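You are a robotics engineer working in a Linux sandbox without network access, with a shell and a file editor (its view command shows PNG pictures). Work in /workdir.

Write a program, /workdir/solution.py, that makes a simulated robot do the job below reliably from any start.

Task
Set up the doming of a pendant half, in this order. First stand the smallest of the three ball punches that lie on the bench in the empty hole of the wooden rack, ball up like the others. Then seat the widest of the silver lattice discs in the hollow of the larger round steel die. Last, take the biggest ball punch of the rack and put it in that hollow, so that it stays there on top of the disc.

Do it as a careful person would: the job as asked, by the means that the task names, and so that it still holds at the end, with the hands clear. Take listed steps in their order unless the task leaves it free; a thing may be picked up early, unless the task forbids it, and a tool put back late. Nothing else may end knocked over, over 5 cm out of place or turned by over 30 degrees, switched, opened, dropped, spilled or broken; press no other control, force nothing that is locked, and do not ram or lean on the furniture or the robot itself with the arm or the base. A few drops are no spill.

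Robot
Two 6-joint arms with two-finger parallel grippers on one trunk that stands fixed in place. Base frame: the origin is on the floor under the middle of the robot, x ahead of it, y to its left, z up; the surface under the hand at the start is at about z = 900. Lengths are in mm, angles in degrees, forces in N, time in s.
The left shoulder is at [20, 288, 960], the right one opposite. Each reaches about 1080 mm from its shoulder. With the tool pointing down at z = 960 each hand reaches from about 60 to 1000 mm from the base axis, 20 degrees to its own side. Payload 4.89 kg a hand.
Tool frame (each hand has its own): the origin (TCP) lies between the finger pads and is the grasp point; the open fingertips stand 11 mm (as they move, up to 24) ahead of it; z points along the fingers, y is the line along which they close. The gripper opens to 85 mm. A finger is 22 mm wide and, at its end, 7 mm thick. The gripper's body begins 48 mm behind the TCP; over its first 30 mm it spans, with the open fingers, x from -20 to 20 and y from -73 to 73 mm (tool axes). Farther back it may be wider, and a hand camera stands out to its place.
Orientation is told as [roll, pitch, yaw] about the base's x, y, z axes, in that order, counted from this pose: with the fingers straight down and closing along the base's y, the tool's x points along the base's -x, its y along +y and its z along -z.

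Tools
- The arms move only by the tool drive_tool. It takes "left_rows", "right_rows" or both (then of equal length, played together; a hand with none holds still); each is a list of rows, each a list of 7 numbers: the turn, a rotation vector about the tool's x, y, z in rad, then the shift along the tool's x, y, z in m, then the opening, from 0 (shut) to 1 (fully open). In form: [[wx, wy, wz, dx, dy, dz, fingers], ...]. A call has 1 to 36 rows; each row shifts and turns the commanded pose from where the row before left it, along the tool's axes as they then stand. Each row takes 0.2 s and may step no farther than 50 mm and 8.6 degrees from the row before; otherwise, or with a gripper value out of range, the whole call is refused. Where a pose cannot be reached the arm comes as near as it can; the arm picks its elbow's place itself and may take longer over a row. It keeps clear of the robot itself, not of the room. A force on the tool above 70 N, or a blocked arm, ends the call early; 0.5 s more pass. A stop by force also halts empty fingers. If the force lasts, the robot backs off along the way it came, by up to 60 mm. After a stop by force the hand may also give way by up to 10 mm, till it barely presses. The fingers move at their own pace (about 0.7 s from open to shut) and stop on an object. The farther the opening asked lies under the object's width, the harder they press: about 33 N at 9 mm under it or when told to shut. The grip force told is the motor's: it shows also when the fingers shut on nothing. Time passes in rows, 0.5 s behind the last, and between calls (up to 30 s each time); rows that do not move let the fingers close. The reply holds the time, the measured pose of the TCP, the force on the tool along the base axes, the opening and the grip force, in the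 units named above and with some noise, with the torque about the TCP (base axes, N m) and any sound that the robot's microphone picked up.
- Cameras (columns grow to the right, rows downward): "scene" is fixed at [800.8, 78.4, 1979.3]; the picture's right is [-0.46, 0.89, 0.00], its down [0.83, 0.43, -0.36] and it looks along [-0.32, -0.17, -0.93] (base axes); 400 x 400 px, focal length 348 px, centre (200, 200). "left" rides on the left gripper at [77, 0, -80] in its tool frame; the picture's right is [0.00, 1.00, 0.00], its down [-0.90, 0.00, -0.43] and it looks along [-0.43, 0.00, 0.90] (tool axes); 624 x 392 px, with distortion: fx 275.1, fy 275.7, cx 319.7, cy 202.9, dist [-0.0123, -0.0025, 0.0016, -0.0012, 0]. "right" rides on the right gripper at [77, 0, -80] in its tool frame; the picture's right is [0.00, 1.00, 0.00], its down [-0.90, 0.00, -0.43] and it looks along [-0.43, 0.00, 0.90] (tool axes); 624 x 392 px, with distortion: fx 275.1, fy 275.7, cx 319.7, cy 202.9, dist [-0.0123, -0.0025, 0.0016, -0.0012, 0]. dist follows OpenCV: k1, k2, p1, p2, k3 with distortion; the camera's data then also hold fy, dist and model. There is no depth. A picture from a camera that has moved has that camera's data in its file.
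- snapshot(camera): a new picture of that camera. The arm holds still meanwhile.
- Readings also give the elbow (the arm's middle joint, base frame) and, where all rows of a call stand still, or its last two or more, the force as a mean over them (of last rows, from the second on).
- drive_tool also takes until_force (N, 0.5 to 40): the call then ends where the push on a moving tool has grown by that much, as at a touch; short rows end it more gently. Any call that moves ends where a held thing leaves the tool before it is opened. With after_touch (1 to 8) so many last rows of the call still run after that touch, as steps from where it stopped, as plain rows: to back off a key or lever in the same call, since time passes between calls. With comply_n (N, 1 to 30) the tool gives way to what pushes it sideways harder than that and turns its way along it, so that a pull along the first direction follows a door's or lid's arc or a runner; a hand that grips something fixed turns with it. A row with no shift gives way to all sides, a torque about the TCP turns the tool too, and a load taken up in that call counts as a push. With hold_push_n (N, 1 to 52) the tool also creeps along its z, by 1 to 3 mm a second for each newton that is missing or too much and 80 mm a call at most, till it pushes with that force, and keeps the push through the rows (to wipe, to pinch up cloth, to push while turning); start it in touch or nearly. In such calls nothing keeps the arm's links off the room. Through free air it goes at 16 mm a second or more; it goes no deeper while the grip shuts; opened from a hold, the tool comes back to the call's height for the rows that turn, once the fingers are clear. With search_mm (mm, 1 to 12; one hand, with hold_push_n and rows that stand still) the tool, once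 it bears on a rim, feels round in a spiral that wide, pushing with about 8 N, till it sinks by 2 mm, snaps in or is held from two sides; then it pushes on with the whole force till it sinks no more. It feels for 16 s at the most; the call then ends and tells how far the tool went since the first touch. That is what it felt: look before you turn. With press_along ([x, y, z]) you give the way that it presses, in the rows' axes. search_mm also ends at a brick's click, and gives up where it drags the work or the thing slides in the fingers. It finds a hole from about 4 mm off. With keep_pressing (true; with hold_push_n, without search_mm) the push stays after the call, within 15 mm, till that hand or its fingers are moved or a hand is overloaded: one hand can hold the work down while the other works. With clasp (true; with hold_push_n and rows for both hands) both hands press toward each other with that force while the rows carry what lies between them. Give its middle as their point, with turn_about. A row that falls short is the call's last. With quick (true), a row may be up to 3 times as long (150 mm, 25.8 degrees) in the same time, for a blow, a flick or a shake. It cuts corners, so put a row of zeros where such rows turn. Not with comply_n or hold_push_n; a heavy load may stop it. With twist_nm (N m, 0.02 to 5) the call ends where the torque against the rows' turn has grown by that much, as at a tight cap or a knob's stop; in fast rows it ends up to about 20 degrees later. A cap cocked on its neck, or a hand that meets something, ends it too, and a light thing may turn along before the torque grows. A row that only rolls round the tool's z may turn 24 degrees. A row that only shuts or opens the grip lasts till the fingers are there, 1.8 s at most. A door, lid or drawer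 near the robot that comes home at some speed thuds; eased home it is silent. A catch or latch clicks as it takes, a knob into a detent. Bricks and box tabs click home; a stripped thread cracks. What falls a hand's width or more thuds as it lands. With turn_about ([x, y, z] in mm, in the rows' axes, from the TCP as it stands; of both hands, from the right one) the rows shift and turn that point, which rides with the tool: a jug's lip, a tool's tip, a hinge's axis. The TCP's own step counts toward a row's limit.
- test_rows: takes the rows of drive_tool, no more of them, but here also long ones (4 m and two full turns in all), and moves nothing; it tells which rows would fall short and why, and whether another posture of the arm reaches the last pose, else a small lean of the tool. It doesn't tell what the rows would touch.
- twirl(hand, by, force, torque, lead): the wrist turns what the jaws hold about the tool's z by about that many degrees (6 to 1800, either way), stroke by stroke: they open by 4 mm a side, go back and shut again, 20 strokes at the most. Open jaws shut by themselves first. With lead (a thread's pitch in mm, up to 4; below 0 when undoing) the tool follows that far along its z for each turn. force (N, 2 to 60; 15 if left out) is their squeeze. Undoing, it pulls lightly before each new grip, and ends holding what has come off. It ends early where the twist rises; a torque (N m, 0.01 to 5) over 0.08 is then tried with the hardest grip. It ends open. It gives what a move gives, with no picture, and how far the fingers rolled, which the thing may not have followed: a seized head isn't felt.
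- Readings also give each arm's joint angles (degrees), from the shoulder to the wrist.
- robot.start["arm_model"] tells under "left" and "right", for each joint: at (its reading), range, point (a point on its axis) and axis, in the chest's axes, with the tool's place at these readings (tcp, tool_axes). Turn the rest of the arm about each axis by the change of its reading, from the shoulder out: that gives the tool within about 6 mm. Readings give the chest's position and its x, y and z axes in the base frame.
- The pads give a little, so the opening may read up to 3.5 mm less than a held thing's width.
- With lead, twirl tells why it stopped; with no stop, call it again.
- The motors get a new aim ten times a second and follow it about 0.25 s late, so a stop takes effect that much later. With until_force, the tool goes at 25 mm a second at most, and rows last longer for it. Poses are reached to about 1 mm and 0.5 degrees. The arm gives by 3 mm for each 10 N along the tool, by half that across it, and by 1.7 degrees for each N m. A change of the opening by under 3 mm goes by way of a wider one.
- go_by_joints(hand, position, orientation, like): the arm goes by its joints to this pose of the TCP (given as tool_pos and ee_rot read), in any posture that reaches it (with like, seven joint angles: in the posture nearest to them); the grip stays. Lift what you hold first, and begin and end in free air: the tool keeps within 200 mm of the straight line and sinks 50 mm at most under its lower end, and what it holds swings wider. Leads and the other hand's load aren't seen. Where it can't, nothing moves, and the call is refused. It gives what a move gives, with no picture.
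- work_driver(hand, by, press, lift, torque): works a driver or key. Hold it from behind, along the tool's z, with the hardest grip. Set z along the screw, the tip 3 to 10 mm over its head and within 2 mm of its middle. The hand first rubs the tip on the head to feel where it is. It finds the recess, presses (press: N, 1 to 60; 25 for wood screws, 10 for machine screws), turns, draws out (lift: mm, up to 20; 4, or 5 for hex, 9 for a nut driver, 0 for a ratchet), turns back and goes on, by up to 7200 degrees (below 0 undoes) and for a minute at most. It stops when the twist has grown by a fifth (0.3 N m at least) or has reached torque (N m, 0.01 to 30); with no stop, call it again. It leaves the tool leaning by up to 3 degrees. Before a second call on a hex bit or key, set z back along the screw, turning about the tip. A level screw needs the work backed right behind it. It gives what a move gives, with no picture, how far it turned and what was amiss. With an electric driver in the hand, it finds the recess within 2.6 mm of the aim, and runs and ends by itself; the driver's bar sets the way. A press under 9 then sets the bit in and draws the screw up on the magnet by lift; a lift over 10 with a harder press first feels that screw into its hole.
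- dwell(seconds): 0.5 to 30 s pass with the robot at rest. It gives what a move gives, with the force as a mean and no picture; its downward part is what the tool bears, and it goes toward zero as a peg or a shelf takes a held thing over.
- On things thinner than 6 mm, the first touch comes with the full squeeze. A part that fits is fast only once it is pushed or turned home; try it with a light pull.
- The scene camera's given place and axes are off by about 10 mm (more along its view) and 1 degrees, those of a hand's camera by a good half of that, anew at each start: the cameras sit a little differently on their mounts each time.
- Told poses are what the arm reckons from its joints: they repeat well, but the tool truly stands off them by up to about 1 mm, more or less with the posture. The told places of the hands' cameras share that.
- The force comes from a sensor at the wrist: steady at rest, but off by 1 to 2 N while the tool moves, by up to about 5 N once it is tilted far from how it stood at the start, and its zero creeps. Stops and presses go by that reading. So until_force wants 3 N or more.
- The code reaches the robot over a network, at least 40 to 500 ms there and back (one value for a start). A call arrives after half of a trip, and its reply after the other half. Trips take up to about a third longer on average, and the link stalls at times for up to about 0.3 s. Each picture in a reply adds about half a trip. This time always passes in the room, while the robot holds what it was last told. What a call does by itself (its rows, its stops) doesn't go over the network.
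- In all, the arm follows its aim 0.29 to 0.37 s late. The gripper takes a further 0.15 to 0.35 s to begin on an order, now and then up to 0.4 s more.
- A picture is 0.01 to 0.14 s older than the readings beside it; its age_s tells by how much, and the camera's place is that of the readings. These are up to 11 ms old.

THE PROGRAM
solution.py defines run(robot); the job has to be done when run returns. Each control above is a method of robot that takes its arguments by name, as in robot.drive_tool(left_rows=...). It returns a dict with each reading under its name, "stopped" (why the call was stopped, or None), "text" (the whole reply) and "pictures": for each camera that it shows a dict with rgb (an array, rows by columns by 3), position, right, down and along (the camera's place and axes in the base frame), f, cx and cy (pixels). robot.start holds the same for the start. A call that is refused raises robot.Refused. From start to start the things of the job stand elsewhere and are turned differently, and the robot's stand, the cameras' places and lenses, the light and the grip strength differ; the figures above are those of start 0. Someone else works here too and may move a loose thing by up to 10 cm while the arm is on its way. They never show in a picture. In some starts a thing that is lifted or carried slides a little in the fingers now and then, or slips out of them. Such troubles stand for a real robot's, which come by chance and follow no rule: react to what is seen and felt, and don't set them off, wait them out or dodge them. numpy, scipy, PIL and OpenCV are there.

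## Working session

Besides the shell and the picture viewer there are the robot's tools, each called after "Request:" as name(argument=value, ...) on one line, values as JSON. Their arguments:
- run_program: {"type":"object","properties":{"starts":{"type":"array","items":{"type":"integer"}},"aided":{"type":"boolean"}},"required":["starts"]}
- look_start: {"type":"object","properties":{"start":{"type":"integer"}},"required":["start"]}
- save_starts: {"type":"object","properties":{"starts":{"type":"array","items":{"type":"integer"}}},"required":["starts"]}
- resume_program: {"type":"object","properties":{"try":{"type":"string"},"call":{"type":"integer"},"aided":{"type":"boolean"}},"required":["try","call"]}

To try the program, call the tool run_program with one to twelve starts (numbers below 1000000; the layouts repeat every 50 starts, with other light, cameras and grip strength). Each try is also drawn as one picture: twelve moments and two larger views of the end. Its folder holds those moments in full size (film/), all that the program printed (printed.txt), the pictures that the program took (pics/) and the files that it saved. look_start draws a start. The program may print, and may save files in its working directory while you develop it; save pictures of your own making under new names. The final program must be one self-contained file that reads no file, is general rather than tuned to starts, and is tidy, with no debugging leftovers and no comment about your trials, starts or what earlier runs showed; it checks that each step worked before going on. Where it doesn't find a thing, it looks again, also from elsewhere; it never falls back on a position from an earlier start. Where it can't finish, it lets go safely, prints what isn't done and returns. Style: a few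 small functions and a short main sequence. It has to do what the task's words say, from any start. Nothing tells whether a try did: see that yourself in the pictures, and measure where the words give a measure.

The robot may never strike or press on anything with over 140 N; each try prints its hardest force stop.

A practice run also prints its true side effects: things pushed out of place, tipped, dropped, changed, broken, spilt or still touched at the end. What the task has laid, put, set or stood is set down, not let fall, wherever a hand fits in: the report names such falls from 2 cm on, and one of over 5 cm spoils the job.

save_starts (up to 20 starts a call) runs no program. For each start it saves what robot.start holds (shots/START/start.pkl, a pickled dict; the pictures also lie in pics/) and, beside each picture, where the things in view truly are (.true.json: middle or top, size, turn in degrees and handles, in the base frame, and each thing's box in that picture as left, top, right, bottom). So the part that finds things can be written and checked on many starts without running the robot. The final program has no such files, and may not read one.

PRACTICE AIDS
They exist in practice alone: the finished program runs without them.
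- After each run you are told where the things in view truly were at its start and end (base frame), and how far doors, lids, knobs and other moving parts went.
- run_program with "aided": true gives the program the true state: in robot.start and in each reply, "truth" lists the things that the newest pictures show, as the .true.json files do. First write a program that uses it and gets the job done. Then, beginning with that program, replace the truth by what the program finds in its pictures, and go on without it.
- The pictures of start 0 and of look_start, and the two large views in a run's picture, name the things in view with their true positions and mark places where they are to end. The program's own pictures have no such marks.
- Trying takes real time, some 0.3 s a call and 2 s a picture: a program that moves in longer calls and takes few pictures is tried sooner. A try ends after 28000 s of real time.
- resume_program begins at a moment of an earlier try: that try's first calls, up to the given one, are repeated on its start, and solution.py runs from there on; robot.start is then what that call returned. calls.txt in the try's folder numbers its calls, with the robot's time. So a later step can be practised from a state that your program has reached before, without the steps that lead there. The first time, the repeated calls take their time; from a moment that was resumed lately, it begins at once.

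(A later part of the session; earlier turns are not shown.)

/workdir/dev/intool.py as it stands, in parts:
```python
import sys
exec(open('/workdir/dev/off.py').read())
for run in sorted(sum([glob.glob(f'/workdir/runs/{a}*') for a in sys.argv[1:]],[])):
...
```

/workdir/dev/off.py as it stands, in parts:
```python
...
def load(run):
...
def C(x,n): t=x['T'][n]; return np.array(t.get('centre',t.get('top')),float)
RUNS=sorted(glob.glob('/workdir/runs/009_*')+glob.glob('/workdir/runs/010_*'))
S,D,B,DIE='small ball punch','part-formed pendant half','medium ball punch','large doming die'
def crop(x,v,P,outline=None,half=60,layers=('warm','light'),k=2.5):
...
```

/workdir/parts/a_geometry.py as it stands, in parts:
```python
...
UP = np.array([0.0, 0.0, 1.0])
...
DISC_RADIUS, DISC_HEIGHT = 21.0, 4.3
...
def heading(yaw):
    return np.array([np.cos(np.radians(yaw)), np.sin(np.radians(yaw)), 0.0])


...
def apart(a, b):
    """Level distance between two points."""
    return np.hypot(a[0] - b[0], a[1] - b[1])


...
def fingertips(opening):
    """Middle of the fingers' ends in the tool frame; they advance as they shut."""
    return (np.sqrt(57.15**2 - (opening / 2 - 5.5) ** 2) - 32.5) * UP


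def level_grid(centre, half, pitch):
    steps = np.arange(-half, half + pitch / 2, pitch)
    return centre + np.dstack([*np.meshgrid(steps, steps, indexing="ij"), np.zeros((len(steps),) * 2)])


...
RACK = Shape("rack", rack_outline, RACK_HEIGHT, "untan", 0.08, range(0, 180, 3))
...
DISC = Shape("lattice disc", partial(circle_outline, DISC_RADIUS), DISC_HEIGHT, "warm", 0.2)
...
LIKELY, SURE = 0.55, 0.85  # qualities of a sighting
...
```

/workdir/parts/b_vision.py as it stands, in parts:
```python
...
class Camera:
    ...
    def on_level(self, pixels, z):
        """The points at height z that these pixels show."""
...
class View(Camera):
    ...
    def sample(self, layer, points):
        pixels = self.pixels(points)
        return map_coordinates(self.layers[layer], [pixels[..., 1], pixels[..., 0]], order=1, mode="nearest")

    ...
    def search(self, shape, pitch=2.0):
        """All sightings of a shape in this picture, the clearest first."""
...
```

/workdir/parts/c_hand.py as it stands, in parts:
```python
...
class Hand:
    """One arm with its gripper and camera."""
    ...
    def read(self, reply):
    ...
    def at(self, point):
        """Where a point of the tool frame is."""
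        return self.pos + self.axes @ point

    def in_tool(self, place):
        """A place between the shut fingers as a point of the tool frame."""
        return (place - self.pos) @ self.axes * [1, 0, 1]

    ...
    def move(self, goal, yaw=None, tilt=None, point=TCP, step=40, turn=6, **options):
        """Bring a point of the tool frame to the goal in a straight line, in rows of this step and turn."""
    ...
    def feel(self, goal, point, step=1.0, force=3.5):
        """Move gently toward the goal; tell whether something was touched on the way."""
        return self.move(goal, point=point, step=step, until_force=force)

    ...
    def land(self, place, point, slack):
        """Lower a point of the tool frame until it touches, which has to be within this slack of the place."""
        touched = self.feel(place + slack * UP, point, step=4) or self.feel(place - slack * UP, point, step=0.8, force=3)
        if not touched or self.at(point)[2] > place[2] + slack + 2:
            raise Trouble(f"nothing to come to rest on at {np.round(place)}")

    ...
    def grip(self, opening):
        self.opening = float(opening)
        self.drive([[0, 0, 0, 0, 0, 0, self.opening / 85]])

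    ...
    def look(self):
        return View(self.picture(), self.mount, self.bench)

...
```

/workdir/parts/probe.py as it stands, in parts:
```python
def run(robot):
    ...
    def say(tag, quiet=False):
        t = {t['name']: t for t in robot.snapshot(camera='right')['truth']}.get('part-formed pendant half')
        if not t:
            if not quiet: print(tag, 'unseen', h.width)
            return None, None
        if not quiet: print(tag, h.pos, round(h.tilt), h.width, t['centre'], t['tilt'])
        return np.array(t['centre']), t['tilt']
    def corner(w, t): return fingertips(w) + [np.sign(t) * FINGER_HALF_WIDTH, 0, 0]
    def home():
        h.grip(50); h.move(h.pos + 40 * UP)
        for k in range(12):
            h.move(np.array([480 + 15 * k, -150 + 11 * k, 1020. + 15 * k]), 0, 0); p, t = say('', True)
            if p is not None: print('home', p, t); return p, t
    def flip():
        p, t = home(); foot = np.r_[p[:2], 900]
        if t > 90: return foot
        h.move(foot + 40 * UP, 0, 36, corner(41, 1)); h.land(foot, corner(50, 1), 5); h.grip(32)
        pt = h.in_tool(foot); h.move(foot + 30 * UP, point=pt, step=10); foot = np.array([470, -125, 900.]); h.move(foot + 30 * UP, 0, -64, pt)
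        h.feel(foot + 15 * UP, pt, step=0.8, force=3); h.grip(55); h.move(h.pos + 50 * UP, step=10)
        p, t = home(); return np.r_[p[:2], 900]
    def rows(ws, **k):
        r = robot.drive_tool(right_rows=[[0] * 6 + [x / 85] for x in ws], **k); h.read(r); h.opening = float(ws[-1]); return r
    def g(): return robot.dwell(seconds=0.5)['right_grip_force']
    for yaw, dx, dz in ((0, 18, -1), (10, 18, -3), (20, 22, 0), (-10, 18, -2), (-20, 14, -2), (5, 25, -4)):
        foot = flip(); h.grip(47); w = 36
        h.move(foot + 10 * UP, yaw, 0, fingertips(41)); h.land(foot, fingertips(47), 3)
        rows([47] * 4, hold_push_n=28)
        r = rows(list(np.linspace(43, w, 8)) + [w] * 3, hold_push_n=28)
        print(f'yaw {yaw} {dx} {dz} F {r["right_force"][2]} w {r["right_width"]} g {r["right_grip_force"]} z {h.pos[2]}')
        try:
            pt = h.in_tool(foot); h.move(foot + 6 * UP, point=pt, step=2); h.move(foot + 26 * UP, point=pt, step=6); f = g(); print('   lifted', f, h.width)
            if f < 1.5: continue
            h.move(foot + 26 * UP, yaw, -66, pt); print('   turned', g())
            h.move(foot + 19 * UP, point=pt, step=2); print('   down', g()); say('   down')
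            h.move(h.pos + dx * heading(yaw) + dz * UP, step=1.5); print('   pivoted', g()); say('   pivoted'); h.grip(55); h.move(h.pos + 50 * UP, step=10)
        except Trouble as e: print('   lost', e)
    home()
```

```bash
cd /workdir && python - <<'E'
s=open('parts/probe.py').read()
a=s.index("    for yaw, dx, dz in")
s=s[:a]+'''    foot = flip()
    for i, yaw in enumerate(range(-48, 90, 6)):
        push, w = 15, 37
        h.grip(47)
        h.move(foot + 6 * UP, yaw, 0, fingertips(41)); h.move(foot, point=fingertips(47), step=2)
        rows([47] * 6, hold_push_n=push)
        r = rows(list(np.linspace(43, w, 8)) + [w] * 3, hold_push_n=push)
        out = f'yaw {yaw} F {r["right_force"][2]} w {r["right_width"]} g {r["right_grip_force"]} z {h.pos[2]} roll {r["right_ee_rot"][:2]} |'
        try:
            h.move(np.r_[h.pos[:2], 932], step=2)
            for k in range(2): r = robot.dwell(seconds=1.5); out += f' {r["right_width"]}/{r["right_grip_force"]}'
            h.move(np.r_[h.pos[:2], 924], step=2)
        except Trouble as e: out += ' lost ' + str(e)[:20]
        print(out)
        h.grip(50); h.move(h.pos + 10 * UP)
        if i % 3 == 2:
            h.move(foot + [-25, 5, 110], 0); t = {t['name']: t for t in robot.snapshot(camera='right')['truth']}.get('part-formed pendant half'); print(t and (t['centre'], t['yaw']))
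            if t: foot = np.r_[t['centre'][:2], 900]
'''
open('parts/probe.py','w').write(s)
E
cat parts/a_geometry.py parts/b_vision.py parts/c_hand.py parts/probe.py | sed '/self.model = /d' > solution.py
```

```text
(no output)
```

Request:
resume_program(try="020_start9", call=147, aided=true)

```text
start 9: the program ran to its end; ended at 638 s after 236 calls; force stops 0; side effects: none; picture: runs/033_start9/film.png
truly, at the start (base frame, mm): small ball punch middle [380.0, 100.0, 910.0], turned -90.0 degrees; second rack hole top [510.0, 268.0, 908.0], turned -90.0 degrees; part-formed pendant half middle [475.0, -119.0, 902.0], turned -154.0 degrees; large doming die hollow top [800.0, -250.0, 943.0], turned -90.0 degrees; medium ball punch middle [510.0, 216.0, 955.0], turned -90.0 degrees; large doming die middle [800.0, -250.0, 937.0], turned -90.0 degrees; medium doming die middle [510.0, 20.0, 926.0], turned -90.0 degrees; smaller ball punch middle [510.0, 320.0, 952.0], turned -90.0 degrees; slim ball punch middle [510.0, 372.0, 951.0], turned -90.0 degrees; punch rack middle [510.0, 320.0, 920.0], turned -90.0 degrees
truly, at the end (base frame, mm): small ball punch middle [509.0, 269.0, 953.0], turned -164.0 degrees; second rack hole top [510.0, 268.0, 908.0], turned -90.0 degrees; part-formed pendant half middle [494.0, -131.0, 902.0], turned -36.0 degrees; large doming die hollow top [800.0, -250.0, 943.0], turned -90.0 degrees; medium ball punch middle [510.0, 216.0, 955.0], turned -90.0 degrees; large doming die middle [800.0, -250.0, 937.0], turned -90.0 degrees; medium doming die middle [510.0, 20.0, 926.0], turned -90.0 degrees; blued steel bar middle [686.0, -141.0, 907.0], turned 89.0 degrees; chain-nose pliers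 handle middle [686.0, -195.0, 904.0], turned to 0.0 degrees (shut 0.0, open 28.0); smaller ball punch middle [510.0, 320.0, 952.0], turned -90.0 degrees; chain-nose pliers middle [714.0, -196.0, 905.0], turned -76.0 degrees; slim ball punch middle [510.0, 372.0, 951.0], turned -90.0 degrees; swage block middle [732.0, -121.0, 926.0], turned 173.0 degrees; smallest ball punch middle [510.0, 424.0, 950.0], turned -90.0 degrees; punch rack middle [510.0, 320.0, 920.0], turned -90.0 degrees; abrasive sheet middle [742.0, 43.0, 900.0], its own corners [[602.0, 158.0, 900.0], [602.0, -72.0, 901.0], [882.0, -72.0, 901.0], [882.0, 158.0, 900.0]], 100% lying open
truly, parts that move: chain-nose pliers handle turns from 0 (shut) to 28 (open) degrees: 0 at the start, 0 to 0 on the way, 0 at the end
home [ 473. -125.  902.] 0
home [ 495. -129.  902.] 180
yaw -48 F 14.7 w 39.1 g 5.5 z 922.4 roll [0.0, -0.1] | lost stopped in row 5 (ri
yaw -42 F 16.8 w 39.1 g 8.3 z 922.3 roll [-0.1, -0.1] | lost stopped in row 5 (ri
yaw -36 F 13.8 w 39.1 g 6.7 z 922.4 roll [0.1, 0.1] | lost stopped in row 5 (ri
None
yaw -30 F 15.8 w 38.8 g 7.2 z 922.5 roll [-0.1, -0.1] | lost stopped in row 3 (ri
yaw -24 F 14.5 w 39.7 g 6.9 z 922.3 roll [-0.1, 0.0] | 36.0/0.1 36.0/0.0 lost stopped in row 1 (ri
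yaw -18 F 14.3 w 39.1 g 7.1 z 922.3 roll [-0.1, -0.1] | lost stopped in row 5 (ri
([495.0, -129.0, 902.0], -34.0)
yaw -12 F 15.3 w 38.1 g 7.3 z 923.0 roll [0.1, -0.3] | lost stopped in row 5 (ri
yaw -6 F 16.1 w 38.8 g 6.3 z 922.4 roll [0.0, -0.1] | lost stopped in row 5 (ri
yaw 0 F 14.1 w 39.7 g 6.6 z 922.3 roll [0.0, 0.0] | 39.7/9.1 39.7/10.0
([494.0, -129.0, 902.0], -34.0)
yaw 6 F 14.2 w 39.1 g 7.7 z 922.3 roll [0.1, -0.2] | lost stopped in row 5 (ri
yaw 12 F 14.8 w 39.1 g 7.6 z 922.3 roll [0.0, -0.2] | lost stopped in row 5 (ri
yaw 18 F 1.2 w 42.5 g 0.0 z 922.0 roll [0.0, 0.0] | lost stopped in row 6 (ri
([493.0, -128.0, 902.0], -35.0)
yaw 24 F 14.5 w 40.0 g 9.6 z 922.4 roll [-0.1, 0.0] | 39.7/6.9 39.7/6.2
yaw 30 F 14.7 w 39.1 g 5.8 z 922.4 roll [0.0, 0.0] | lost stopped in row 5 (ri
yaw 36 F 15.1 w 38.4 g 7.7 z 922.8 roll [0.0, -0.1] | lost stopped in row 5 (ri
None
yaw 42 F 1.4 w 40.3 g 0.1 z 922.4 roll [0.0, 0.0] | 39.7/5.4 39.7/5.2
yaw 48 F 14.4 w 40.0 g 9.9 z 922.2 roll [0.0, 0.0] | lost stopped in row 5 (ri
yaw 54 F 0.7 w 41.2 g 0.4 z 921.9 roll [0.1, 0.0] | 37.2/0.1 37.2/0.1
([493.0, -130.0, 902.0], -35.0)
yaw 60 F 14.6 w 39.1 g 6.5 z 922.2 roll [0.0, -0.1] | lost stopped in row 5 (ri
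yaw 66 F 14.8 w 39.7 g 10.2 z 922.2 roll [0.0, 0.0] | 39.7/9.2 39.7/8.8
yaw 72 F 15.1 w 39.1 g 7.3 z 922.5 roll [0.0, 0.0] | lost stopped in row 5 (ri
None
yaw 78 F 13.9 w 39.7 g 6.9 z 922.3 roll [0.0, -0.1] | lost stopped in row 5 (ri
yaw 84 F 14.7 w 40.0 g 10.0 z 922.2 roll [0.0, 0.0] | 40.0/9.4 40.0/9.3
```

```bash
cd /workdir && python - <<'E'
s=open('parts/probe.py').read()
a=s.index("    foot = flip()\n    for i, yaw")
s=s[:a]+'''    def pinch(foot):
        for yaw in range(-20, 40, 5):
            h.grip(47)
            h.move(foot + 6 * UP, yaw, 0, fingertips(41)); h.move(foot, point=fingertips(47), step=2)
            rows([47] * 6, hold_push_n=15)
            r = rows(list(np.linspace(43, 37, 8)) + [37] * 3, hold_push_n=15)
            pt = h.in_tool(foot)
            try:
                h.move(foot + 12 * UP, point=pt, step=2); f = robot.dwell(seconds=1)['right_grip_force']
            except Trouble: f = 0
            print('   yaw', yaw, f, h.width, r['stopped'])
            if f > 4 and h.width > 38.5: return yaw, pt
    for dx, dz in ((18, -1), (18, -3), (22, 0), (25, -3)):
        foot = flip(); yaw, pt = pinch(foot)
        try:
            h.move(foot + 26 * UP, point=pt, step=6)
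            h.move(foot + 26 * UP, yaw, -66, pt); print('   turned', g())
            h.move(foot + 19 * UP, point=pt, step=2); print('   down', g()); say('   down')
            h.move(h.pos + dx * heading(yaw) + dz * UP, step=1.5); print('   pivoted', g()); say('   pivoted'); h.grip(55); h.move(h.pos + 50 * UP, step=10)
        except Trouble as e: print('   lost', e)
    home()
'''
s=s.replace("""            if p is not None: print('home', p, t); return p, t
""","""            if p is None:
                t = {t['name']: t for t in robot.snapshot(camera='left')['truth'] + robot.snapshot(camera='scene')['truth']}.get('part-formed pendant half')
                if t: p, t = np.array(t['centre']), t['tilt']
            if p is not None: print('home', p, t); return p, t
""").replace("[480 + 15 * k, -150 + 11 * k, 1020. + 15 * k]","[470 - 11 * k, -120 - 23 * k, 1000. + 15 * k]")
open('parts/probe.py','w').write(s)
E
cat parts/a_geometry.py parts/b_vision.py parts/c_hand.py parts/probe.py | sed '/self.model = /d' > solution.py
```

```text
(no output)
```

Request:
resume_program(try="020_start9", call=147, aided=true)

```text
start 9: the program crashed; ended at 407 s after 93 calls; force stops 0; side effects: none; picture: runs/034_start9/film.png
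truly, at the start (base frame, mm): small ball punch middle [380.0, 100.0, 910.0], turned -90.0 degrees; second rack hole top [510.0, 268.0, 908.0], turned -90.0 degrees; part-formed pendant half middle [475.0, -119.0, 902.0], turned -154.0 degrees; large doming die hollow top [800.0, -250.0, 943.0], turned -90.0 degrees; medium ball punch middle [510.0, 216.0, 955.0], turned -90.0 degrees; large doming die middle [800.0, -250.0, 937.0], turned -90.0 degrees; medium doming die middle [510.0, 20.0, 926.0], turned -90.0 degrees; smaller ball punch middle [510.0, 320.0, 952.0], turned -90.0 degrees; slim ball punch middle [510.0, 372.0, 951.0], turned -90.0 degrees; punch rack middle [510.0, 320.0, 920.0], turned -90.0 degrees
truly, at the end (base frame, mm): small ball punch middle [509.0, 269.0, 953.0], turned -164.0 degrees; second rack hole top [510.0, 268.0, 908.0], turned -90.0 degrees; part-formed pendant half middle [493.0, -130.0, 902.0], turned -37.0 degrees; large doming die hollow top [800.0, -250.0, 943.0], turned -90.0 degrees; medium ball punch middle [510.0, 216.0, 955.0], turned -90.0 degrees; large doming die middle [800.0, -250.0, 937.0], turned -90.0 degrees; medium doming die middle [510.0, 20.0, 926.0], turned -90.0 degrees; blued steel bar middle [686.0, -141.0, 907.0], turned 89.0 degrees; chain-nose pliers handle middle [686.0, -195.0, 904.0], turned to 0.0 degrees (shut 0.0, open 28.0); smaller ball punch middle [510.0, 320.0, 952.0], turned -90.0 degrees; chain-nose pliers middle [714.0, -196.0, 905.0], turned -76.0 degrees; slim ball punch middle [510.0, 372.0, 951.0], turned -90.0 degrees; swage block middle [732.0, -121.0, 926.0], turned 173.0 degrees; smallest ball punch middle [510.0, 424.0, 950.0], turned -90.0 degrees; punch rack middle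 [510.0, 320.0, 920.0], turned -90.0 degrees; abrasive sheet middle [742.0, 43.0, 900.0], its own corners [[602.0, 158.0, 900.0], [602.0, -72.0, 901.0], [882.0, -72.0, 901.0], [882.0, 158.0, 900.0]], 100% lying open
truly, parts that move: chain-nose pliers handle turns from 0 (shut) to 28 (open) degrees: 0 at the start, 0 to 0 on the way, 0 at the end
home [ 473. -125.  902.] 0
home [ 495. -128.  902.] 180
   yaw -20 0 34.4 None
   yaw -15 0.0 37.5 stopped in row 3 (right hand): the held thing left the tool; the commanded pose is now the measured one
   yaw -10 0 37.2 None
   yaw -5 0 36.9 None
   yaw 0 0.1 38.4 None
   yaw 5 0.1 37.2 stopped in row 1 (right hand): the held thing left the tool; the commanded pose is now the measured one
   yaw 10 0 36.9 None
   yaw 15 0 36.9 None
   yaw 20 0.1 39.7 None
   yaw 25 0 36.9 None
   yaw 30 0 36.9 None
   yaw 35 0 36.9 None
Traceback (most recent call last):
  File "solution.py", line 542, in run
    foot = flip(); yaw, pt = pinch(foot)
                   ^^^^^^^
TypeError: cannot unpack non-iterable NoneType object
```

```bash
cd /workdir && python - <<'E'
s=open('parts/probe.py').read()
a=s.index("    def pinch(foot)")
s=s[:a]+'''    foot = flip()
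    L = Hand(robot, "left", {}); L.opening = 85.
    L.move(np.array([450, 150, 1100.]), 0, 0)
    L.move(np.array([495, 80, 1050.]), -90, 35)
    L.move(np.array([495, 20, 1010.]), -90, 50)
    n = 0
    for yaw in (-90, -82):
      for push, w in ((30, 36), (30, 34), (15, 37)):
        h.grip(47)
        h.move(foot + 10 * UP, yaw, 0, fingertips(41)); h.land(foot, fingertips(47), 3)
        rows([47] * 4, hold_push_n=push)
        r = rows([w] * 8, hold_push_n=push)
        out = f'yaw {yaw} push {push} w {w} F {r["right_force"][2]} w {r["right_width"]} g {r["right_grip_force"]} z {h.pos[2]} roll {r["right_ee_rot"][0]} |'
        try:
            for z in (925, 929, 935):
                h.move(np.r_[h.pos[:2], z], step=2)
                r = robot.dwell(seconds=1); out += f' {r["right_width"]}/{r["right_grip_force"]}'
                s = robot.snapshot(camera='right'); t = {t['name']: t for t in s['truth']}.get('part-formed pendant half'); out += str(t and (t['centre'], t['tilt'], t['yaw']))
                im = s['pictures']['right']['rgb'][200:380, 220:420, ::-1]; cv2.imwrite(f'c{n:02d}.png', cv2.resize(im, None, fx=2, fy=2, interpolation=cv2.INTER_CUBIC)); n += 1
            h.move(np.r_[h.pos[:2], 924.5], step=2)
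        except Trouble as e: out += ' lost ' + str(e)[:20]
        print(n, out)
        h.grip(50); h.move(h.pos + 10 * UP)
'''
s=s.replace('''    L = Hand(robot, "left", {}); L.opening = 85.
    L.move(np.array([450, 150, 1100.]), 0, 0)
    L.move(np.array([495, 80, 1050.]), -90, 35)
    L.move(np.array([495, 20, 1010.]), -90, 50)
''','').replace("(-90, -82)","(0, 8, 16)")
open('parts/probe.py','w').write(s)
E
cat parts/a_geometry.py parts/b_vision.py parts/c_hand.py parts/probe.py | sed '/self.model = /d' > solution.py
```

```text
(no output)
```

Request:
resume_program(try="020_start9", call=147, aided=true)

```text
start 9: the program ran to its end; ended at 433 s after 134 calls; force stops 0; side effects: none; picture: runs/035_start9/film.png
truly, at the start (base frame, mm): small ball punch middle [380.0, 100.0, 910.0], turned -90.0 degrees; second rack hole top [510.0, 268.0, 908.0], turned -90.0 degrees; part-formed pendant half middle [475.0, -119.0, 902.0], turned -154.0 degrees; large doming die hollow top [800.0, -250.0, 943.0], turned -90.0 degrees; medium ball punch middle [510.0, 216.0, 955.0], turned -90.0 degrees; large doming die middle [800.0, -250.0, 937.0], turned -90.0 degrees; medium doming die middle [510.0, 20.0, 926.0], turned -90.0 degrees; smaller ball punch middle [510.0, 320.0, 952.0], turned -90.0 degrees; slim ball punch middle [510.0, 372.0, 951.0], turned -90.0 degrees; punch rack middle [510.0, 320.0, 920.0], turned -90.0 degrees
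truly, at the end (base frame, mm): small ball punch middle [509.0, 269.0, 953.0], turned -164.0 degrees; second rack hole top [510.0, 268.0, 908.0], turned -90.0 degrees; part-formed pendant half middle [497.0, -131.0, 902.0], turned -39.0 degrees; large doming die hollow top [800.0, -250.0, 943.0], turned -90.0 degrees; medium ball punch middle [510.0, 216.0, 955.0], turned -90.0 degrees; large doming die middle [800.0, -250.0, 937.0], turned -90.0 degrees; medium doming die middle [510.0, 20.0, 926.0], turned -90.0 degrees; blued steel bar middle [686.0, -141.0, 907.0], turned 89.0 degrees; chain-nose pliers handle middle [686.0, -195.0, 904.0], turned to 0.0 degrees (shut 0.0, open 28.0); smaller ball punch middle [510.0, 320.0, 952.0], turned -90.0 degrees; chain-nose pliers middle [714.0, -196.0, 905.0], turned -76.0 degrees; slim ball punch middle [510.0, 372.0, 951.0], turned -90.0 degrees; swage block middle [732.0, -121.0, 926.0], turned 173.0 degrees; smallest ball punch middle [510.0, 424.0, 950.0], turned -90.0 degrees; punch rack middle [510.0, 320.0, 920.0], turned -90.0 degrees; abrasive sheet middle [742.0, 43.0, 900.0], its own corners [[602.0, 158.0, 900.0], [602.0, -72.0, 901.0], [882.0, -72.0, 901.0], [882.0, 158.0, 900.0]], 100% lying open
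truly, parts that move: chain-nose pliers handle turns from 0 (shut) to 28 (open) degrees: 0 at the start, 0 to 0 on the way, 0 at the end
home [ 473. -125.  902.] 0
home [ 495. -130.  902.] 180
2 yaw 0 push 30 w 36 F 30.4 w 40.0 g 17.2 z 922.1 roll -0.1 | 39.7/11.7([496.0, -129.0, 902.0], 180, -39.0) 39.1/10.8([496.0, -129.0, 902.0], 180, -39.0) lost stopped in row 7 (ri
4 yaw 0 push 30 w 34 F 29.8 w 39.1 g 17.6 z 922.4 roll -0.1 | 38.1/13.3([496.0, -130.0, 902.0], 180, -37.0) 35.6/6.4([496.0, -130.0, 902.0], 180, -37.0) lost stopped in row 6 (ri
6 yaw 0 push 15 w 37 F 16.3 w 40.0 g 8.3 z 922.3 roll -0.1 | 40.0/8.2([496.0, -129.0, 903.0], 179, -37.0) 37.2/0.0([496.0, -132.0, 902.0], 180, -36.0) lost stopped in row 1 (ri
6 yaw 8 push 30 w 36 F 31.1 w 39.1 g 13.5 z 922.2 roll 0.0 | lost stopped in row 2 (ri
6 yaw 8 push 30 w 34 F 30.4 w 36.3 g 12.0 z 923.4 roll 0.1 | lost stopped in row 1 (ri
6 yaw 8 push 15 w 37 F 16.0 w 38.8 g 7.5 z 922.8 roll -0.1 | lost stopped in row 2 (ri
8 yaw 16 push 30 w 36 F 28.5 w 40.0 g 14.4 z 922.3 roll 0.0 | 39.7/12.6([497.0, -129.0, 902.0], 180, -37.0) 39.1/10.3([497.0, -129.0, 902.0], 180, -37.0) lost stopped in row 6 (ri
10 yaw 16 push 30 w 34 F 31.2 w 39.1 g 19.3 z 922.5 roll -0.1 | 37.5/15.4([498.0, -130.0, 902.0], 180, -38.0) 34.7/6.6([498.0, -130.0, 902.0], 180, -38.0) lost stopped in row 5 (ri
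12 yaw 16 push 15 w 37 F 14.4 w 39.7 g 7.4 z 922.4 roll 0.0 | 39.7/6.6([498.0, -130.0, 902.0], 180, -38.0) 37.2/0.0([497.0, -131.0, 902.0], 180, -39.0) lost stopped in row 1 (ri
```

```bash
cd /workdir && python - <<'E'
s=open('parts/probe.py').read()
a=s.index("    foot = flip()\n    n = 0")
s=s[:a]+'''    foot = flip(); k = 0
    for i in range(30):
        yaw = -30 + (i * 13) % 60; w = (38.2, 37.3, 36.3)[i % 3]
        h.grip(47)
        h.move(foot + 5 * UP, yaw, 0, fingertips(41)); h.feel(foot - 3 * UP, fingertips(47), step=0.8, force=4)
        r = rows([w] * 6)
        out = f'{i} yaw {yaw} w {w} F {r["right_force"][2]} w {r["right_width"]} g {r["right_grip_force"]} z {h.pos[2]} |'
        pt = fingertips(40)
        try:
            foot = np.r_[h.at(pt)[:2], 900]
            h.move(foot + 12 * UP, point=pt, step=3); f = robot.dwell(seconds=1); out += f' {f["right_width"]}/{f["right_grip_force"]}'
            if f['right_grip_force'] > 1.5:
                print(out); out = ''; dx, dz = ((18, -1), (18, -3), (22, 0), (25, -3))[k % 4]; k += 1
                h.move(foot + 25 * UP, point=pt, step=6)
                h.move(foot + 25 * UP, yaw, -66, pt); print('   turned', g())
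                h.move(foot + 19 * UP, point=pt, step=2); print('   down', g()); say('   down')
                h.move(h.pos + dx * heading(yaw) + dz * UP, step=1.5); print('   pivoted', dx, dz, g()); say('   pivoted'); h.grip(55); h.move(h.pos + 50 * UP, step=10)
                foot = flip()
        except Trouble as e:
            out += ' lost ' + str(e)[:20]
            if h.tilt < -5: foot = flip()
        print(out)
'''
s=s.replace("""    def home():
        h.grip(50); h.move(h.pos + 40 * UP)
        for k in range(12):
""","""    def home():
        h.grip(50); h.move(h.pos + 40 * UP)
        for k in range(0):
""").replace("""    def flip():""","""        h.move(np.array([480, -130, 1040.]), 0, -9); v = h.look(); seen = v.search(DISC)[0]
        for k in range(6):
            p, t = say('', True)
            if p is not None: print('home', p, t); return p, t
            h.move(np.r_[seen.place[:2], 1000 + 20 * k] - [25 - 10 * k, -5 * k, 0], 10 * k, 0)
        print('home by eye', seen.place); return seen.place, 180
    def flip():""")
open('parts/probe.py','w').write(s)
E
cat parts/a_geometry.py parts/b_vision.py parts/c_hand.py parts/probe.py | sed '/self.model = /d' > solution.py
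```

```text
(no output)
```

Request:
resume_program(try="020_start9", call=147, aided=true)

```text
start 9: the program ran to its end; ended at 692 s after 251 calls; force stops 0; side effects: none; picture: runs/036_start9/film.png
truly, at the start (base frame, mm): small ball punch middle [380.0, 100.0, 910.0], turned -90.0 degrees; second rack hole top [510.0, 268.0, 908.0], turned -90.0 degrees; part-formed pendant half middle [475.0, -119.0, 902.0], turned -154.0 degrees; large doming die hollow top [800.0, -250.0, 943.0], turned -90.0 degrees; medium ball punch middle [510.0, 216.0, 955.0], turned -90.0 degrees; large doming die middle [800.0, -250.0, 937.0], turned -90.0 degrees; medium doming die middle [510.0, 20.0, 926.0], turned -90.0 degrees; smaller ball punch middle [510.0, 320.0, 952.0], turned -90.0 degrees; slim ball punch middle [510.0, 372.0, 951.0], turned -90.0 degrees; punch rack middle [510.0, 320.0, 920.0], turned -90.0 degrees
truly, at the end (base frame, mm): small ball punch middle [509.0, 269.0, 953.0], turned -164.0 degrees; second rack hole top [510.0, 268.0, 908.0], turned -90.0 degrees; part-formed pendant half middle [421.0, -128.0, 902.0], turned -26.0 degrees; large doming die hollow top [800.0, -250.0, 943.0], turned -90.0 degrees; medium ball punch middle [510.0, 216.0, 955.0], turned -90.0 degrees; large doming die middle [800.0, -250.0, 937.0], turned -90.0 degrees; medium doming die middle [510.0, 20.0, 926.0], turned -90.0 degrees; smaller ball punch middle [510.0, 320.0, 952.0], turned -90.0 degrees; slim ball punch middle [510.0, 372.0, 951.0], turned -90.0 degrees; smallest ball punch middle [510.0, 424.0, 950.0], turned -90.0 degrees; punch rack middle [510.0, 320.0, 920.0], turned -90.0 degrees; blued steel bar middle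 [686.0, -141.0, 907.0], turned 89.0 degrees; chain-nose pliers handle middle [686.0, -195.0, 904.0], turned to 0.0 degrees (shut 0.0, open 28.0); chain-nose pliers middle [714.0, -196.0, 905.0], turned -76.0 degrees; swage block middle [732.0, -121.0, 926.0], turned 173.0 degrees; binding wire spool middle [510.0, -475.0, 925.0], turned -90.0 degrees
truly, parts that move: chain-nose pliers handle turns from 0 (shut) to 28 (open) degrees: 0 at the start, 0 to 0 on the way, 0 at the end
home [ 473. -125.  902.] 0
home [ 491. -125.  902.] 180
0 yaw -30 w 38.2 F 3.9 w 38.4 g 1.1 z 923.1 | 38.4/0.1
1 yaw -17 w 37.3 F 3.9 w 38.8 g 4.5 z 923.3 | 38.4/3.4
home [ 473. -121.  902.] 180
 lost stopped in row 12 (r
2 yaw -4 w 36.3 F 4.2 w 36.9 g 2.0 z 923.5 | 36.3/0.1
3 yaw 9 w 38.2 F 3.8 w 38.8 g 1.6 z 923.1 | 38.4/0.2
4 yaw 22 w 37.3 F 3.2 w 39.7 g 6.5 z 922.5 | lost stopped in row 5 (ri
5 yaw -25 w 36.3 F 5.2 w 36.3 g 0.7 z 923.7 | 36.3/0.0
6 yaw -12 w 38.2 F 3.9 w 38.8 g 1.5 z 923.0 | 38.4/0.0
7 yaw 1 w 37.3 F 4.0 w 38.4 g 2.4 z 923.0 | lost stopped in row 4 (ri
8 yaw 14 w 36.3 F 5.4 w 36.9 g 1.1 z 923.7 | 36.3/0.0
9 yaw 27 w 38.2 F 2.6 w 39.7 g 3.2 z 922.4 | 39.7/3.1
home [ 452. -130.  902.] 180
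 lost stopped in row 12 (r
10 yaw -20 w 37.3 F 3.6 w 39.1 g 4.1 z 922.6 | 37.5/0.1
11 yaw -7 w 36.3 F 6.0 w 36.9 g 0.7 z 923.6 | 36.3/0.1
12 yaw 6 w 38.2 F 4.0 w 39.1 g 4.7 z 922.8 | lost stopped in row 4 (ri
13 yaw 19 w 37.3 F 6.7 w 35.6 g 1.8 z 923.9 | 37.2/0.0
14 yaw -28 w 36.3 F 6.2 w 36.9 g 1.0 z 923.6 | 36.3/0.1
15 yaw -15 w 38.2 F 4.2 w 38.8 g 2.3 z 922.9 | 38.4/0.1
16 yaw -2 w 37.3 F 5.3 w 37.5 g 1.5 z 923.5 | 37.2/0.0
17 yaw 11 w 36.3 F 5.9 w 36.9 g 0.5 z 923.6 | 36.3/0.2
18 yaw 24 w 38.2 F 3.7 w 39.1 g 1.5 z 922.5 | 39.1/2.4
   turned 1.4
   down 0.1
   down [ 469.8 -120.4  928.6] -66 38.4 [442.0, -132.0, 902.0] 180
   pivoted 22 0 0.0
   pivoted [ 489.  -112.4  928. ] -66 38.4 [442.0, -132.0, 902.0] 180
home [ 442. -132.  902.] 180

19 yaw -23 w 37.3 F 3.5 w 39.7 g 5.2 z 922.4 | 37.5/0.0
20 yaw -10 w 36.3 F 6.0 w 36.9 g 0.1 z 923.8 | 36.3/0.1
21 yaw 3 w 38.2 F 3.8 w 39.1 g 2.7 z 922.7 | lost stopped in row 5 (ri
22 yaw 16 w 37.3 F 3.2 w 37.2 g 0.5 z 923.7 | 37.2/0.1
23 yaw 29 w 36.3 F 4.1 w 39.7 g 7.6 z 922.5 | 39.7/6.9
   turned 6.8
   down 6.8
   down [ 460.3 -122.1  928.8] -66 39.1 [445.0, -131.0, 919.0] 115
home [ 442. -133.  902.] 180
 lost stopped in row 8 (ri
24 yaw -18 w 38.2 F 3.2 w 39.7 g 3.8 z 922.4 | 39.7/3.6
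   turned 0.1
home [ 422. -127.  902.] 180
 lost stopped in row 1 (ri
25 yaw -5 w 37.3 F 5.1 w 37.5 g 1.8 z 923.4 | 37.2/0.0
26 yaw 8 w 36.3 F 3.2 w 39.1 g 8.3 z 922.7 | lost stopped in row 5 (ri
27 yaw 21 w 38.2 F 4.3 w 38.8 g 1.5 z 923.3 | 38.4/0.1
28 yaw -26 w 37.3 F 5.1 w 37.5 g 2.0 z 923.4 | 37.2/0.0
29 yaw -13 w 36.3 F 5.6 w 37.2 g 3.4 z 923.5 | lost stopped in row 4 (ri
```

```bash
cd /workdir && cat > t13.py <<'E'
exec(open('dev/off.py').read().replace("S,D,B,DIE=","S,D,B,DD="))
def sag2(above, aslant, centre):
    patch = level_grid(centre, DISC_RADIUS, 0.7).reshape(-1, 3)
    patch = patch[np.linalg.norm(patch - centre, axis=1) < DISC_RADIUS - 1]
    outward = np.sum((patch - centre) ** 2, axis=1, keepdims=True) / DISC_RADIUS**2
    pattern, pixels = above.sample("bars", patch), above.pixels(patch)
    fits = []
    for middle in np.arange(-1, 20, 0.5):
        for rim in np.arange(-2, 8, 0.5):
            surface = above.on_level(pixels, above.bench + middle + (rim - middle) * outward)
            fits.append((np.corrcoef(pattern, aslant.sample("bars", surface))[0, 1], middle, rim))
    return max(fits), pattern.std()
for run in sorted(glob.glob('runs/018*')+glob.glob('runs/013*')):
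    L=load(run)
    for i,x in enumerate(L):
        if x['tag'].endswith('inspect<find_disc'):
            a=L[i-1]['v'](); b=x['v']()
            c=a.on_level(a.pixels(a.eye+np.array([0,0,-200.])),a.bench+4.3)
            f=[s for s in a.search(DISC) if s.quality>=SURE]
            s=min(f,key=lambda s:apart(s.place,c))
            (l,m,r),sd=sag2(a,b,s.place)
            print(run[5:],i,s.place,round(s.quality,2),'true',C(x,D),x['T'][D]['tilt'],'like %.2f middle %.1f rim %.1f std %.3f'%(l,m,r,sd), 'inner %.3f'%a.sample("bars", level_grid(s.place, 12, 0.7)).std())
E
python t13.py
```

```text
runs/013_start5 left [-0.2 -0.5 -0.1  3.3  3.3 -3.5] 900.35 3382 4.2
runs/013_start5 right [ 0.4  0.4 -0.4  0.1 -7.  -0.9] 899.69 5703 5.0
013_start5 30 [ 573.  -179.7  904. ] 1.0 true [ 573. -180.  902.] 0 like 0.93 middle 1.0 rim 5.0 std 0.231 inner 0.196
runs/013_start6 left [ 0.6  0.2  0.3  0.2 -6.2 -4.2] 900.6 5015 4.8
runs/013_start6 right [-0.4  0.1  0.5 -1.7 -5.4 -6.9] 899.44 5428 4.8
013_start6 30 [ 544.5 -127.1  903.7] 1.0 true [ 544. -127.  902.] 0 like 0.89 middle 1.0 rim 5.0 std 0.227 inner 0.200
runs/018_start25 left [ 0.3  0.3  0.  -3.   3.5  2.7] 900.26 3207 4.1
runs/018_start25 right [-0.2 -0.2  0.7  7.7  2.   0.8] 899.52 5384 5.0
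018_start25 29 [479.2 -41.4 903.8] 1.0 true [479. -42. 902.] 0 like 0.89 middle 1.0 rim 4.5 std 0.318 inner 0.270
runs/018_start34 left [-1.2  0.6 -0.3  1.6  3.8  5.6] 900.58 4066 4.4
runs/018_start34 right [ 0.   0.3 -0.   0.7 -0.5 -1.7] 899.36 5422 5.1
runs/018_start35 left [ 0.  -0.4 -0.2 -1.8  0.2  5. ] 899.87 3789 4.8
runs/018_start35 right [ 1.  -0.   0.1 -1.2  1.8  9.7] 899.67 5192 5.1
018_start35 29 [ 524.9 -302.5  904. ] 1.0 true [ 525. -303.  902.] 0 like 0.92 middle 2.0 rim 5.5 std 0.262 inner 0.223
runs/018_start38 left [ 0.2  0.3 -0.1 -1.3  4.6 -2.8] 900.13 4574 4.9
runs/018_start38 right [ 0.1  0.  -0.4 -3.3 -5.4 -1.9] 899.65 5336 5.3
018_start38 54 [ 618.8 -449.3  904. ] 1.0 true [ 619. -450.  902.] 0 like 0.89 middle 1.0 rim 5.5 std 0.168 inner 0.144
018_start38 62 [ 617.1 -453.1  904. ] 1.0 true [ 617. -454.  902.] 0 like 0.91 middle 0.5 rim 4.5 std 0.166 inner 0.144
runs/018_start44 left [-0.5 -0.1  0.7 -2.2 -1.1 -2.4] 900.32 4984 4.9
runs/018_start44 right [ 0.2 -0.  -0.3 -5.   4.8  7.9] 899.74 5292 5.2
018_start44 32 [ 644.1 -306.9  904. ] 1.0 true [ 645. -307.  902.] 0 like 0.93 middle 1.0 rim 4.5 std 0.193 inner 0.168
runs/018_start9 left [ 0.   0.2 -0.3  3.9 -0.8  2.1] 899.8 3015 4.1
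runs/018_start9 right [ 0.   0.3 -0.7 -0.5  2.8  2.6] 899.77 5086 4.7
018_start9 30 [ 474.9 -118.2  904.1] 1.0 true [ 475. -119.  902.] 0 like 0.88 middle 1.0 rim 4.5 std 0.280 inner 0.233
018_start9 38 [ 485.6 -108.2  904.1] 1.0 true [ 486. -108.  902.] 180 like 0.92 middle 3.5 rim 0.0 std 0.283 inner 0.272
018_start9 47 [ 485.5 -108.1  904.1] 1.0 true [ 486. -108.  902.] 180 like 0.92 middle 4.0 rim 1.0 std 0.281 inner 0.265
018_start9 49 [ 508.3 -472.6  904.1] 1.0 true [ 486. -108.  902.] 180 like 0.17 middle 15.0 rim -2.0 std 0.162 inner 0.219
018_start9 62 [ 732.5 -317.5  904.1] 1.0 true [ 486. -108.  902.] 180 like 0.81 middle 8.0 rim 1.5 std 0.177 inner 0.209
018_start9 89 [ 485.5 -108.1  904.1] 1.0 true [ 486. -108.  902.] 180 like 0.92 middle 4.5 rim 1.0 std 0.279 inner 0.270
018_start9 97 [ 485.5 -108.1  904.1] 1.0 true [ 486. -108.  902.] 180 like 0.94 middle 4.0 rim 0.5 std 0.279 inner 0.268
```

```bash
cd /workdir; for r in 9 34 38 25 35 44; do echo == $r; grep "stand_small_punch" runs/018_start$r/trace.txt | grep -v "inspect\|pick_punch" | cut -c1-250; done
```

```text
== 9
76 t112.2 left move<rise<fly<stand_small_punch n2  pos [574.3, 270.0, 1094.6] rot [0.3, 8.9, 0.8] F [-0.6, -0.5, -1.7] w 13.6 g 39.0 
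77 t115.0 left move<fly<stand_small_punch<attempt n10  pos [493.8, 269.1, 1094.7] rot [-0.2, -49.9, 0.6] F [-1.3, 1.5, -0.4] w 13.6 g 38.5 
79 t120.9 left move<feel<stand_small_punch<attempt n6 {'until_force': 3.5} pos [494.7, 269.1, 1006.3] rot [0.5, -50.0, 0.6] F [-1.7, 1.5, -0.3] w 13.6 g 39.1 
80 t123.0 left move<stand_small_punch<attempt<achieve n35 {'until_force': 4} pos [495.1, 269.0, 1002.1] rot [-0.2, -49.8, 0.7] F [-0.8, 1.6, 1.0] w 13.6 g 38.8 stopped in row 7 (left hand): the force on the tool changed by as much as was asked; the c
81 t135.3 left stand_small_punch<attempt<achieve n10 {'hold_push_n': 8, 'search_mm': 6, 'press_along': [0.7649539008042793, 0.0, 0.6440850329299052]} pos [489.8, 269.2, 969.6] rot [-0.1, -50.2, 0.8] F [-0.8, 1.5, 1.8] w 13.6 g 38.5 stopped in row 10 
82 t136.7 left grip<release<stand_small_punch<attempt n1  pos [489.8, 269.2, 969.6] rot [-0.1, -50.3, 0.8] F [-1.2, 1.6, 1.1] w 31.9 g 0.1 
83 t138.6 left move<release<stand_small_punch<attempt n6  pos [443.8, 268.6, 1007.5] rot [-0.1, -50.3, 0.8] F [-1.0, 1.8, 0.3] w 31.6 g 0.1 
== 34
76 t122.7 left move<rise<fly<stand_small_punch n2  pos [623.5, 268.3, 1095.2] rot [-0.3, 9.0, 0.4] F [0.3, -0.1, -0.9] w 14.1 g 26.0 
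77 t125.6 left move<fly<stand_small_punch<attempt n10  pos [543.8, 268.2, 1095.4] rot [0.3, -50.6, 0.0] F [0.6, -0.5, -3.4] w 14.1 g 25.3 
79 t131.9 left move<feel<stand_small_punch<attempt n6 {'until_force': 3.5} pos [542.8, 268.9, 1006.7] rot [-0.5, -50.7, 0.1] F [0.0, -0.1, -3.3] w 14.1 g 25.6 
80 t134.2 left move<stand_small_punch<attempt<achieve n35 {'until_force': 4} pos [542.5, 268.5, 1001.6] rot [0.4, -50.7, -0.1] F [0.7, -0.2, -1.7] w 14.1 g 25.6 stopped in row 8 (left hand): the force on the tool changed by as much as was asked; the 
81 t147.2 left stand_small_punch<attempt<achieve n10 {'hold_push_n': 8, 'search_mm': 6, 'press_along': [0.770555311851281, 0.0, 0.6373731335550434]} pos [539.5, 268.1, 968.5] rot [-1.8, -50.7, 2.7] F [0.3, -0.5, -1.2] w 13.5 g 25.9 stopped in row 10 
82 t148.7 left grip<release<stand_small_punch<attempt n1  pos [539.5, 268.1, 968.5] rot [-1.8, -50.7, 2.7] F [0.3, -0.7, -1.9] w 32.1 g 0.0 
83 t150.8 left move<release<stand_small_punch<attempt n6  pos [493.0, 268.3, 1006.4] rot [-0.1, -50.9, 2.8] F [0.8, -0.9, -2.4] w 32.1 g 0.1 
== 38
163 t239.6 left move<rise<fly<stand_small_punch n2  pos [623.6, 217.7, 1095.1] rot [-0.2, 9.0, -0.2] F [-0.6, 0.0, -0.8] w 13.5 g 31.7 
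164 t242.3 left move<fly<stand_small_punch<attempt n10  pos [544.5, 217.9, 1095.2] rot [-0.3, -50.3, 0.2] F [-1.7, 2.1, -5.8] w 13.5 g 32.0 
166 t248.1 left move<feel<stand_small_punch<attempt n6 {'until_force': 3.5} pos [542.9, 218.2, 1006.0] rot [0.5, -50.3, -0.4] F [-1.5, 1.8, -5.6] w 13.5 g 31.8 
167 t252.6 left move<stand_small_punch<attempt<achieve n34 {'until_force': 4} pos [543.3, 217.9, 984.7] rot [0.2, -50.5, -0.2] F [-1.9, 2.0, -5.5] w 13.5 g 32.0 stopped in row 20 (left hand): the force on the tool changed by as much as was asked; the
168 t270.9 left stand_small_punch<attempt<achieve n10 {'hold_push_n': 8, 'search_mm': 6, 'press_along': [0.769451837597387, 0.0, 0.6387048376347281]} pos [545.5, 213.0, 971.0] rot [0.5, -51.3, 1.1] F [0.7, 8.3, 2.1] w 13.5 g 31.6 
169 t272.6 left grip<release<stand_small_punch<attempt n1  pos [545.5, 213.1, 971.0] rot [0.5, -51.3, 1.2] F [-1.5, 2.4, -3.9] w 32.0 g 0.0 
170 t274.6 left move<release<stand_small_punch<attempt n6  pos [497.7, 209.6, 1005.7] rot [-0.7, -50.5, 1.6] F [-1.6, 2.4, -4.2] w 32.0 g 0.0 
== 25
76 t126.7 left move<rise<fly<stand_small_punch n2  pos [573.5, 318.7, 1094.7] rot [-0.1, 9.2, -0.6] F [-0.4, 0.4, -2.7] w 14.0 g 42.9 
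77 t129.6 left move<fly<stand_small_punch<attempt n10  pos [493.4, 318.3, 1095.1] rot [0.4, -50.3, -0.5] F [-1.4, -0.7, 0.6] w 14.0 g 42.4 
79 t135.8 left move<feel<stand_small_punch<attempt n5 {'until_force': 3.5} pos [493.9, 318.7, 1006.4] rot [-0.4, -50.3, -0.4] F [-1.0, 0.0, 1.2] w 14.0 g 42.6 
80 t143.6 left move<stand_small_punch<attempt<achieve n35 {'until_force': 4} pos [493.1, 318.1, 970.6] rot [-0.3, -50.4, -0.4] F [-1.9, -0.9, 3.2] w 14.0 g 43.0 stopped in row 34 (left hand): the force on the tool changed by as much as was asked; the
81 t145.1 left grip<release<stand_small_punch<attempt n1  pos [493.1, 318.0, 970.6] rot [-0.3, -50.4, 0.1] F [-1.5, -0.3, 2.7] w 32.0 g 0.2 
82 t147.3 left move<release<stand_small_punch<attempt n6  pos [446.2, 318.1, 1008.0] rot [0.4, -50.4, -0.5] F [-1.6, -0.5, 1.9] w 32.0 g 0.2 
== 35
76 t125.5 left move<rise<fly<stand_small_punch n2  pos [623.5, 218.2, 1094.9] rot [-0.2, 8.7, -0.8] F [0.2, -0.2, -1.2] w 13.9 g 26.3 
77 t128.5 left move<fly<stand_small_punch<attempt n10  pos [545.1, 217.6, 1095.1] rot [0.0, -50.0, -0.2] F [-1.2, 1.0, -4.1] w 13.9 g 27.2 
79 t134.8 left move<feel<stand_small_punch<attempt n6 {'until_force': 3.5} pos [544.3, 218.4, 1005.8] rot [0.1, -49.8, -0.4] F [-1.7, 0.7, -3.7] w 13.9 g 26.8 
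80 t142.2 left move<stand_small_punch<attempt<achieve n34 {'until_force': 4} pos [544.8, 218.5, 970.9] rot [-0.4, -50.4, 0.1] F [-1.1, 1.2, -1.8] w 13.9 g 26.7 stopped in row 33 (left hand): the force on the tool changed by as much as was asked; the 
81 t144.0 left grip<release<stand_small_punch<attempt n1  pos [544.8, 218.5, 970.9] rot [-0.4, -50.4, 0.1] F [-1.8, 1.3, -2.6] w 32.0 g 0.0 
82 t146.4 left move<release<stand_small_punch<attempt n7  pos [498.9, 219.0, 1009.1] rot [0.3, -50.3, -0.5] F [-1.5, 1.1, -3.1] w 32.0 g 0.0 
== 44
79 t118.5 left move<rise<fly<stand_small_punch n2  pos [672.7, 267.1, 1095.3] rot [0.1, 9.1, -0.8] F [-0.2, -0.4, -1.7] w 14.1 g 27.1 
80 t121.3 left move<fly<stand_small_punch<attempt n10  pos [592.4, 267.8, 1095.5] rot [-0.3, -50.2, -0.1] F [1.6, 0.0, 0.7] w 14.1 g 27.8 
82 t127.1 left move<feel<stand_small_punch<attempt n5 {'until_force': 3.5} pos [592.5, 268.4, 1006.4] rot [-0.3, -50.1, 0.3] F [1.2, -0.2, 1.1] w 14.1 g 28.0 
83 t134.4 left move<stand_small_punch<attempt<achieve n34 {'until_force': 4} pos [593.8, 268.6, 970.5] rot [0.8, -50.2, -1.0] F [1.8, 0.2, 2.3] w 14.1 g 27.8 stopped in row 33 (left hand): the force on the tool changed by as much as was asked; the co
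84 t135.8 left grip<release<stand_small_punch<attempt n1  pos [593.8, 268.6, 970.5] rot [0.8, -50.2, -1.0] F [1.7, 0.3, 2.5] w 31.9 g 0.1 
85 t137.8 left move<release<stand_small_punch<attempt n6  pos [547.8, 268.4, 1008.7] rot [-0.2, -50.2, -1.1] F [1.7, 0.3, 2.0] w 31.9 g 0.0 
```

```bash
cd /workdir && cat > t14.py <<'E'
exec(open('dev/off.py').read().replace("S,D,B,DIE=","S,D,B,DD="))
for run in sorted(glob.glob('runs/018*')+glob.glob('runs/013*')):
    L=load(run); out=[]; fp=[]
    for i,x in enumerate(L):
        if x['side']=='left' and 'inspect' in x['tag'] and 'punch rack' in x['T']:
            v=x['v'](); c=C(x,'punch rack')
            for s in v.search(RACK):
                if apart(s.place,c)<8: out.append('%d%s:%.2f'%(i,x['tag'][13],s.quality))
                else: fp.append('%d%s:%.2f@%d'%(i,x['tag'][13],s.quality,apart(s.place,c)))
    print(run,' '.join(out),'\n   FP',' '.join(fp))
E
time python t14.py
```

```text
runs/013_start5 16s:0.93 19s:0.91 20c:0.96 21s:0.94 22s:0.95 23c:0.96 37s:0.95 38c:0.95 41s:1.00 42c:1.00 
   FP 21s:0.84@35 40p:0.59@22
runs/013_start6 20s:1.00 21c:0.96 22s:0.93 23s:0.95 24c:0.96 37s:0.97 38c:0.96 41s:1.00 42c:1.00 
   FP 20s:0.86@41 22s:0.87@35
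runs/018_start25 16s:0.90 19s:0.83 20c:0.95 21s:0.91 22s:0.93 23c:0.95 40s:0.94 41c:0.93 
   FP 21s:0.84@35 43p:0.62@22
runs/018_start34 16s:0.57 19s:0.55 20c:0.96 21s:0.90 22s:0.96 23c:0.96 
   FP 21s:0.85@33
runs/018_start35 16s:0.61 19s:0.56 20c:0.90 21s:0.93 22s:0.95 23c:0.91 40s:0.92 41c:0.92 
   FP 21s:0.83@33 45c:0.57@24
runs/018_start38 19s:0.58 20c:0.82 25c:0.83 38s:0.60 39c:0.89 43s:0.86 44c:0.90 45s:0.93 46s:0.89 47c:0.89 73s:0.88 74c:0.89 
   FP 24s:0.61@17 45s:0.84@36 74c:0.58@84
runs/018_start44 20s:0.99 21c:0.93 22s:0.95 23s:0.89 24c:0.95 43s:0.93 44c:0.93 
   FP 20s:0.83@40 22s:0.87@35
runs/018_start9 16s:0.91 19s:0.87 20c:0.91 21s:0.95 22s:0.92 23c:0.90 
   FP 16s:0.75@41 19s:0.70@41 21s:0.87@34
real	0m55.596s
user	0m53.809s
sys	0m1.448s
```

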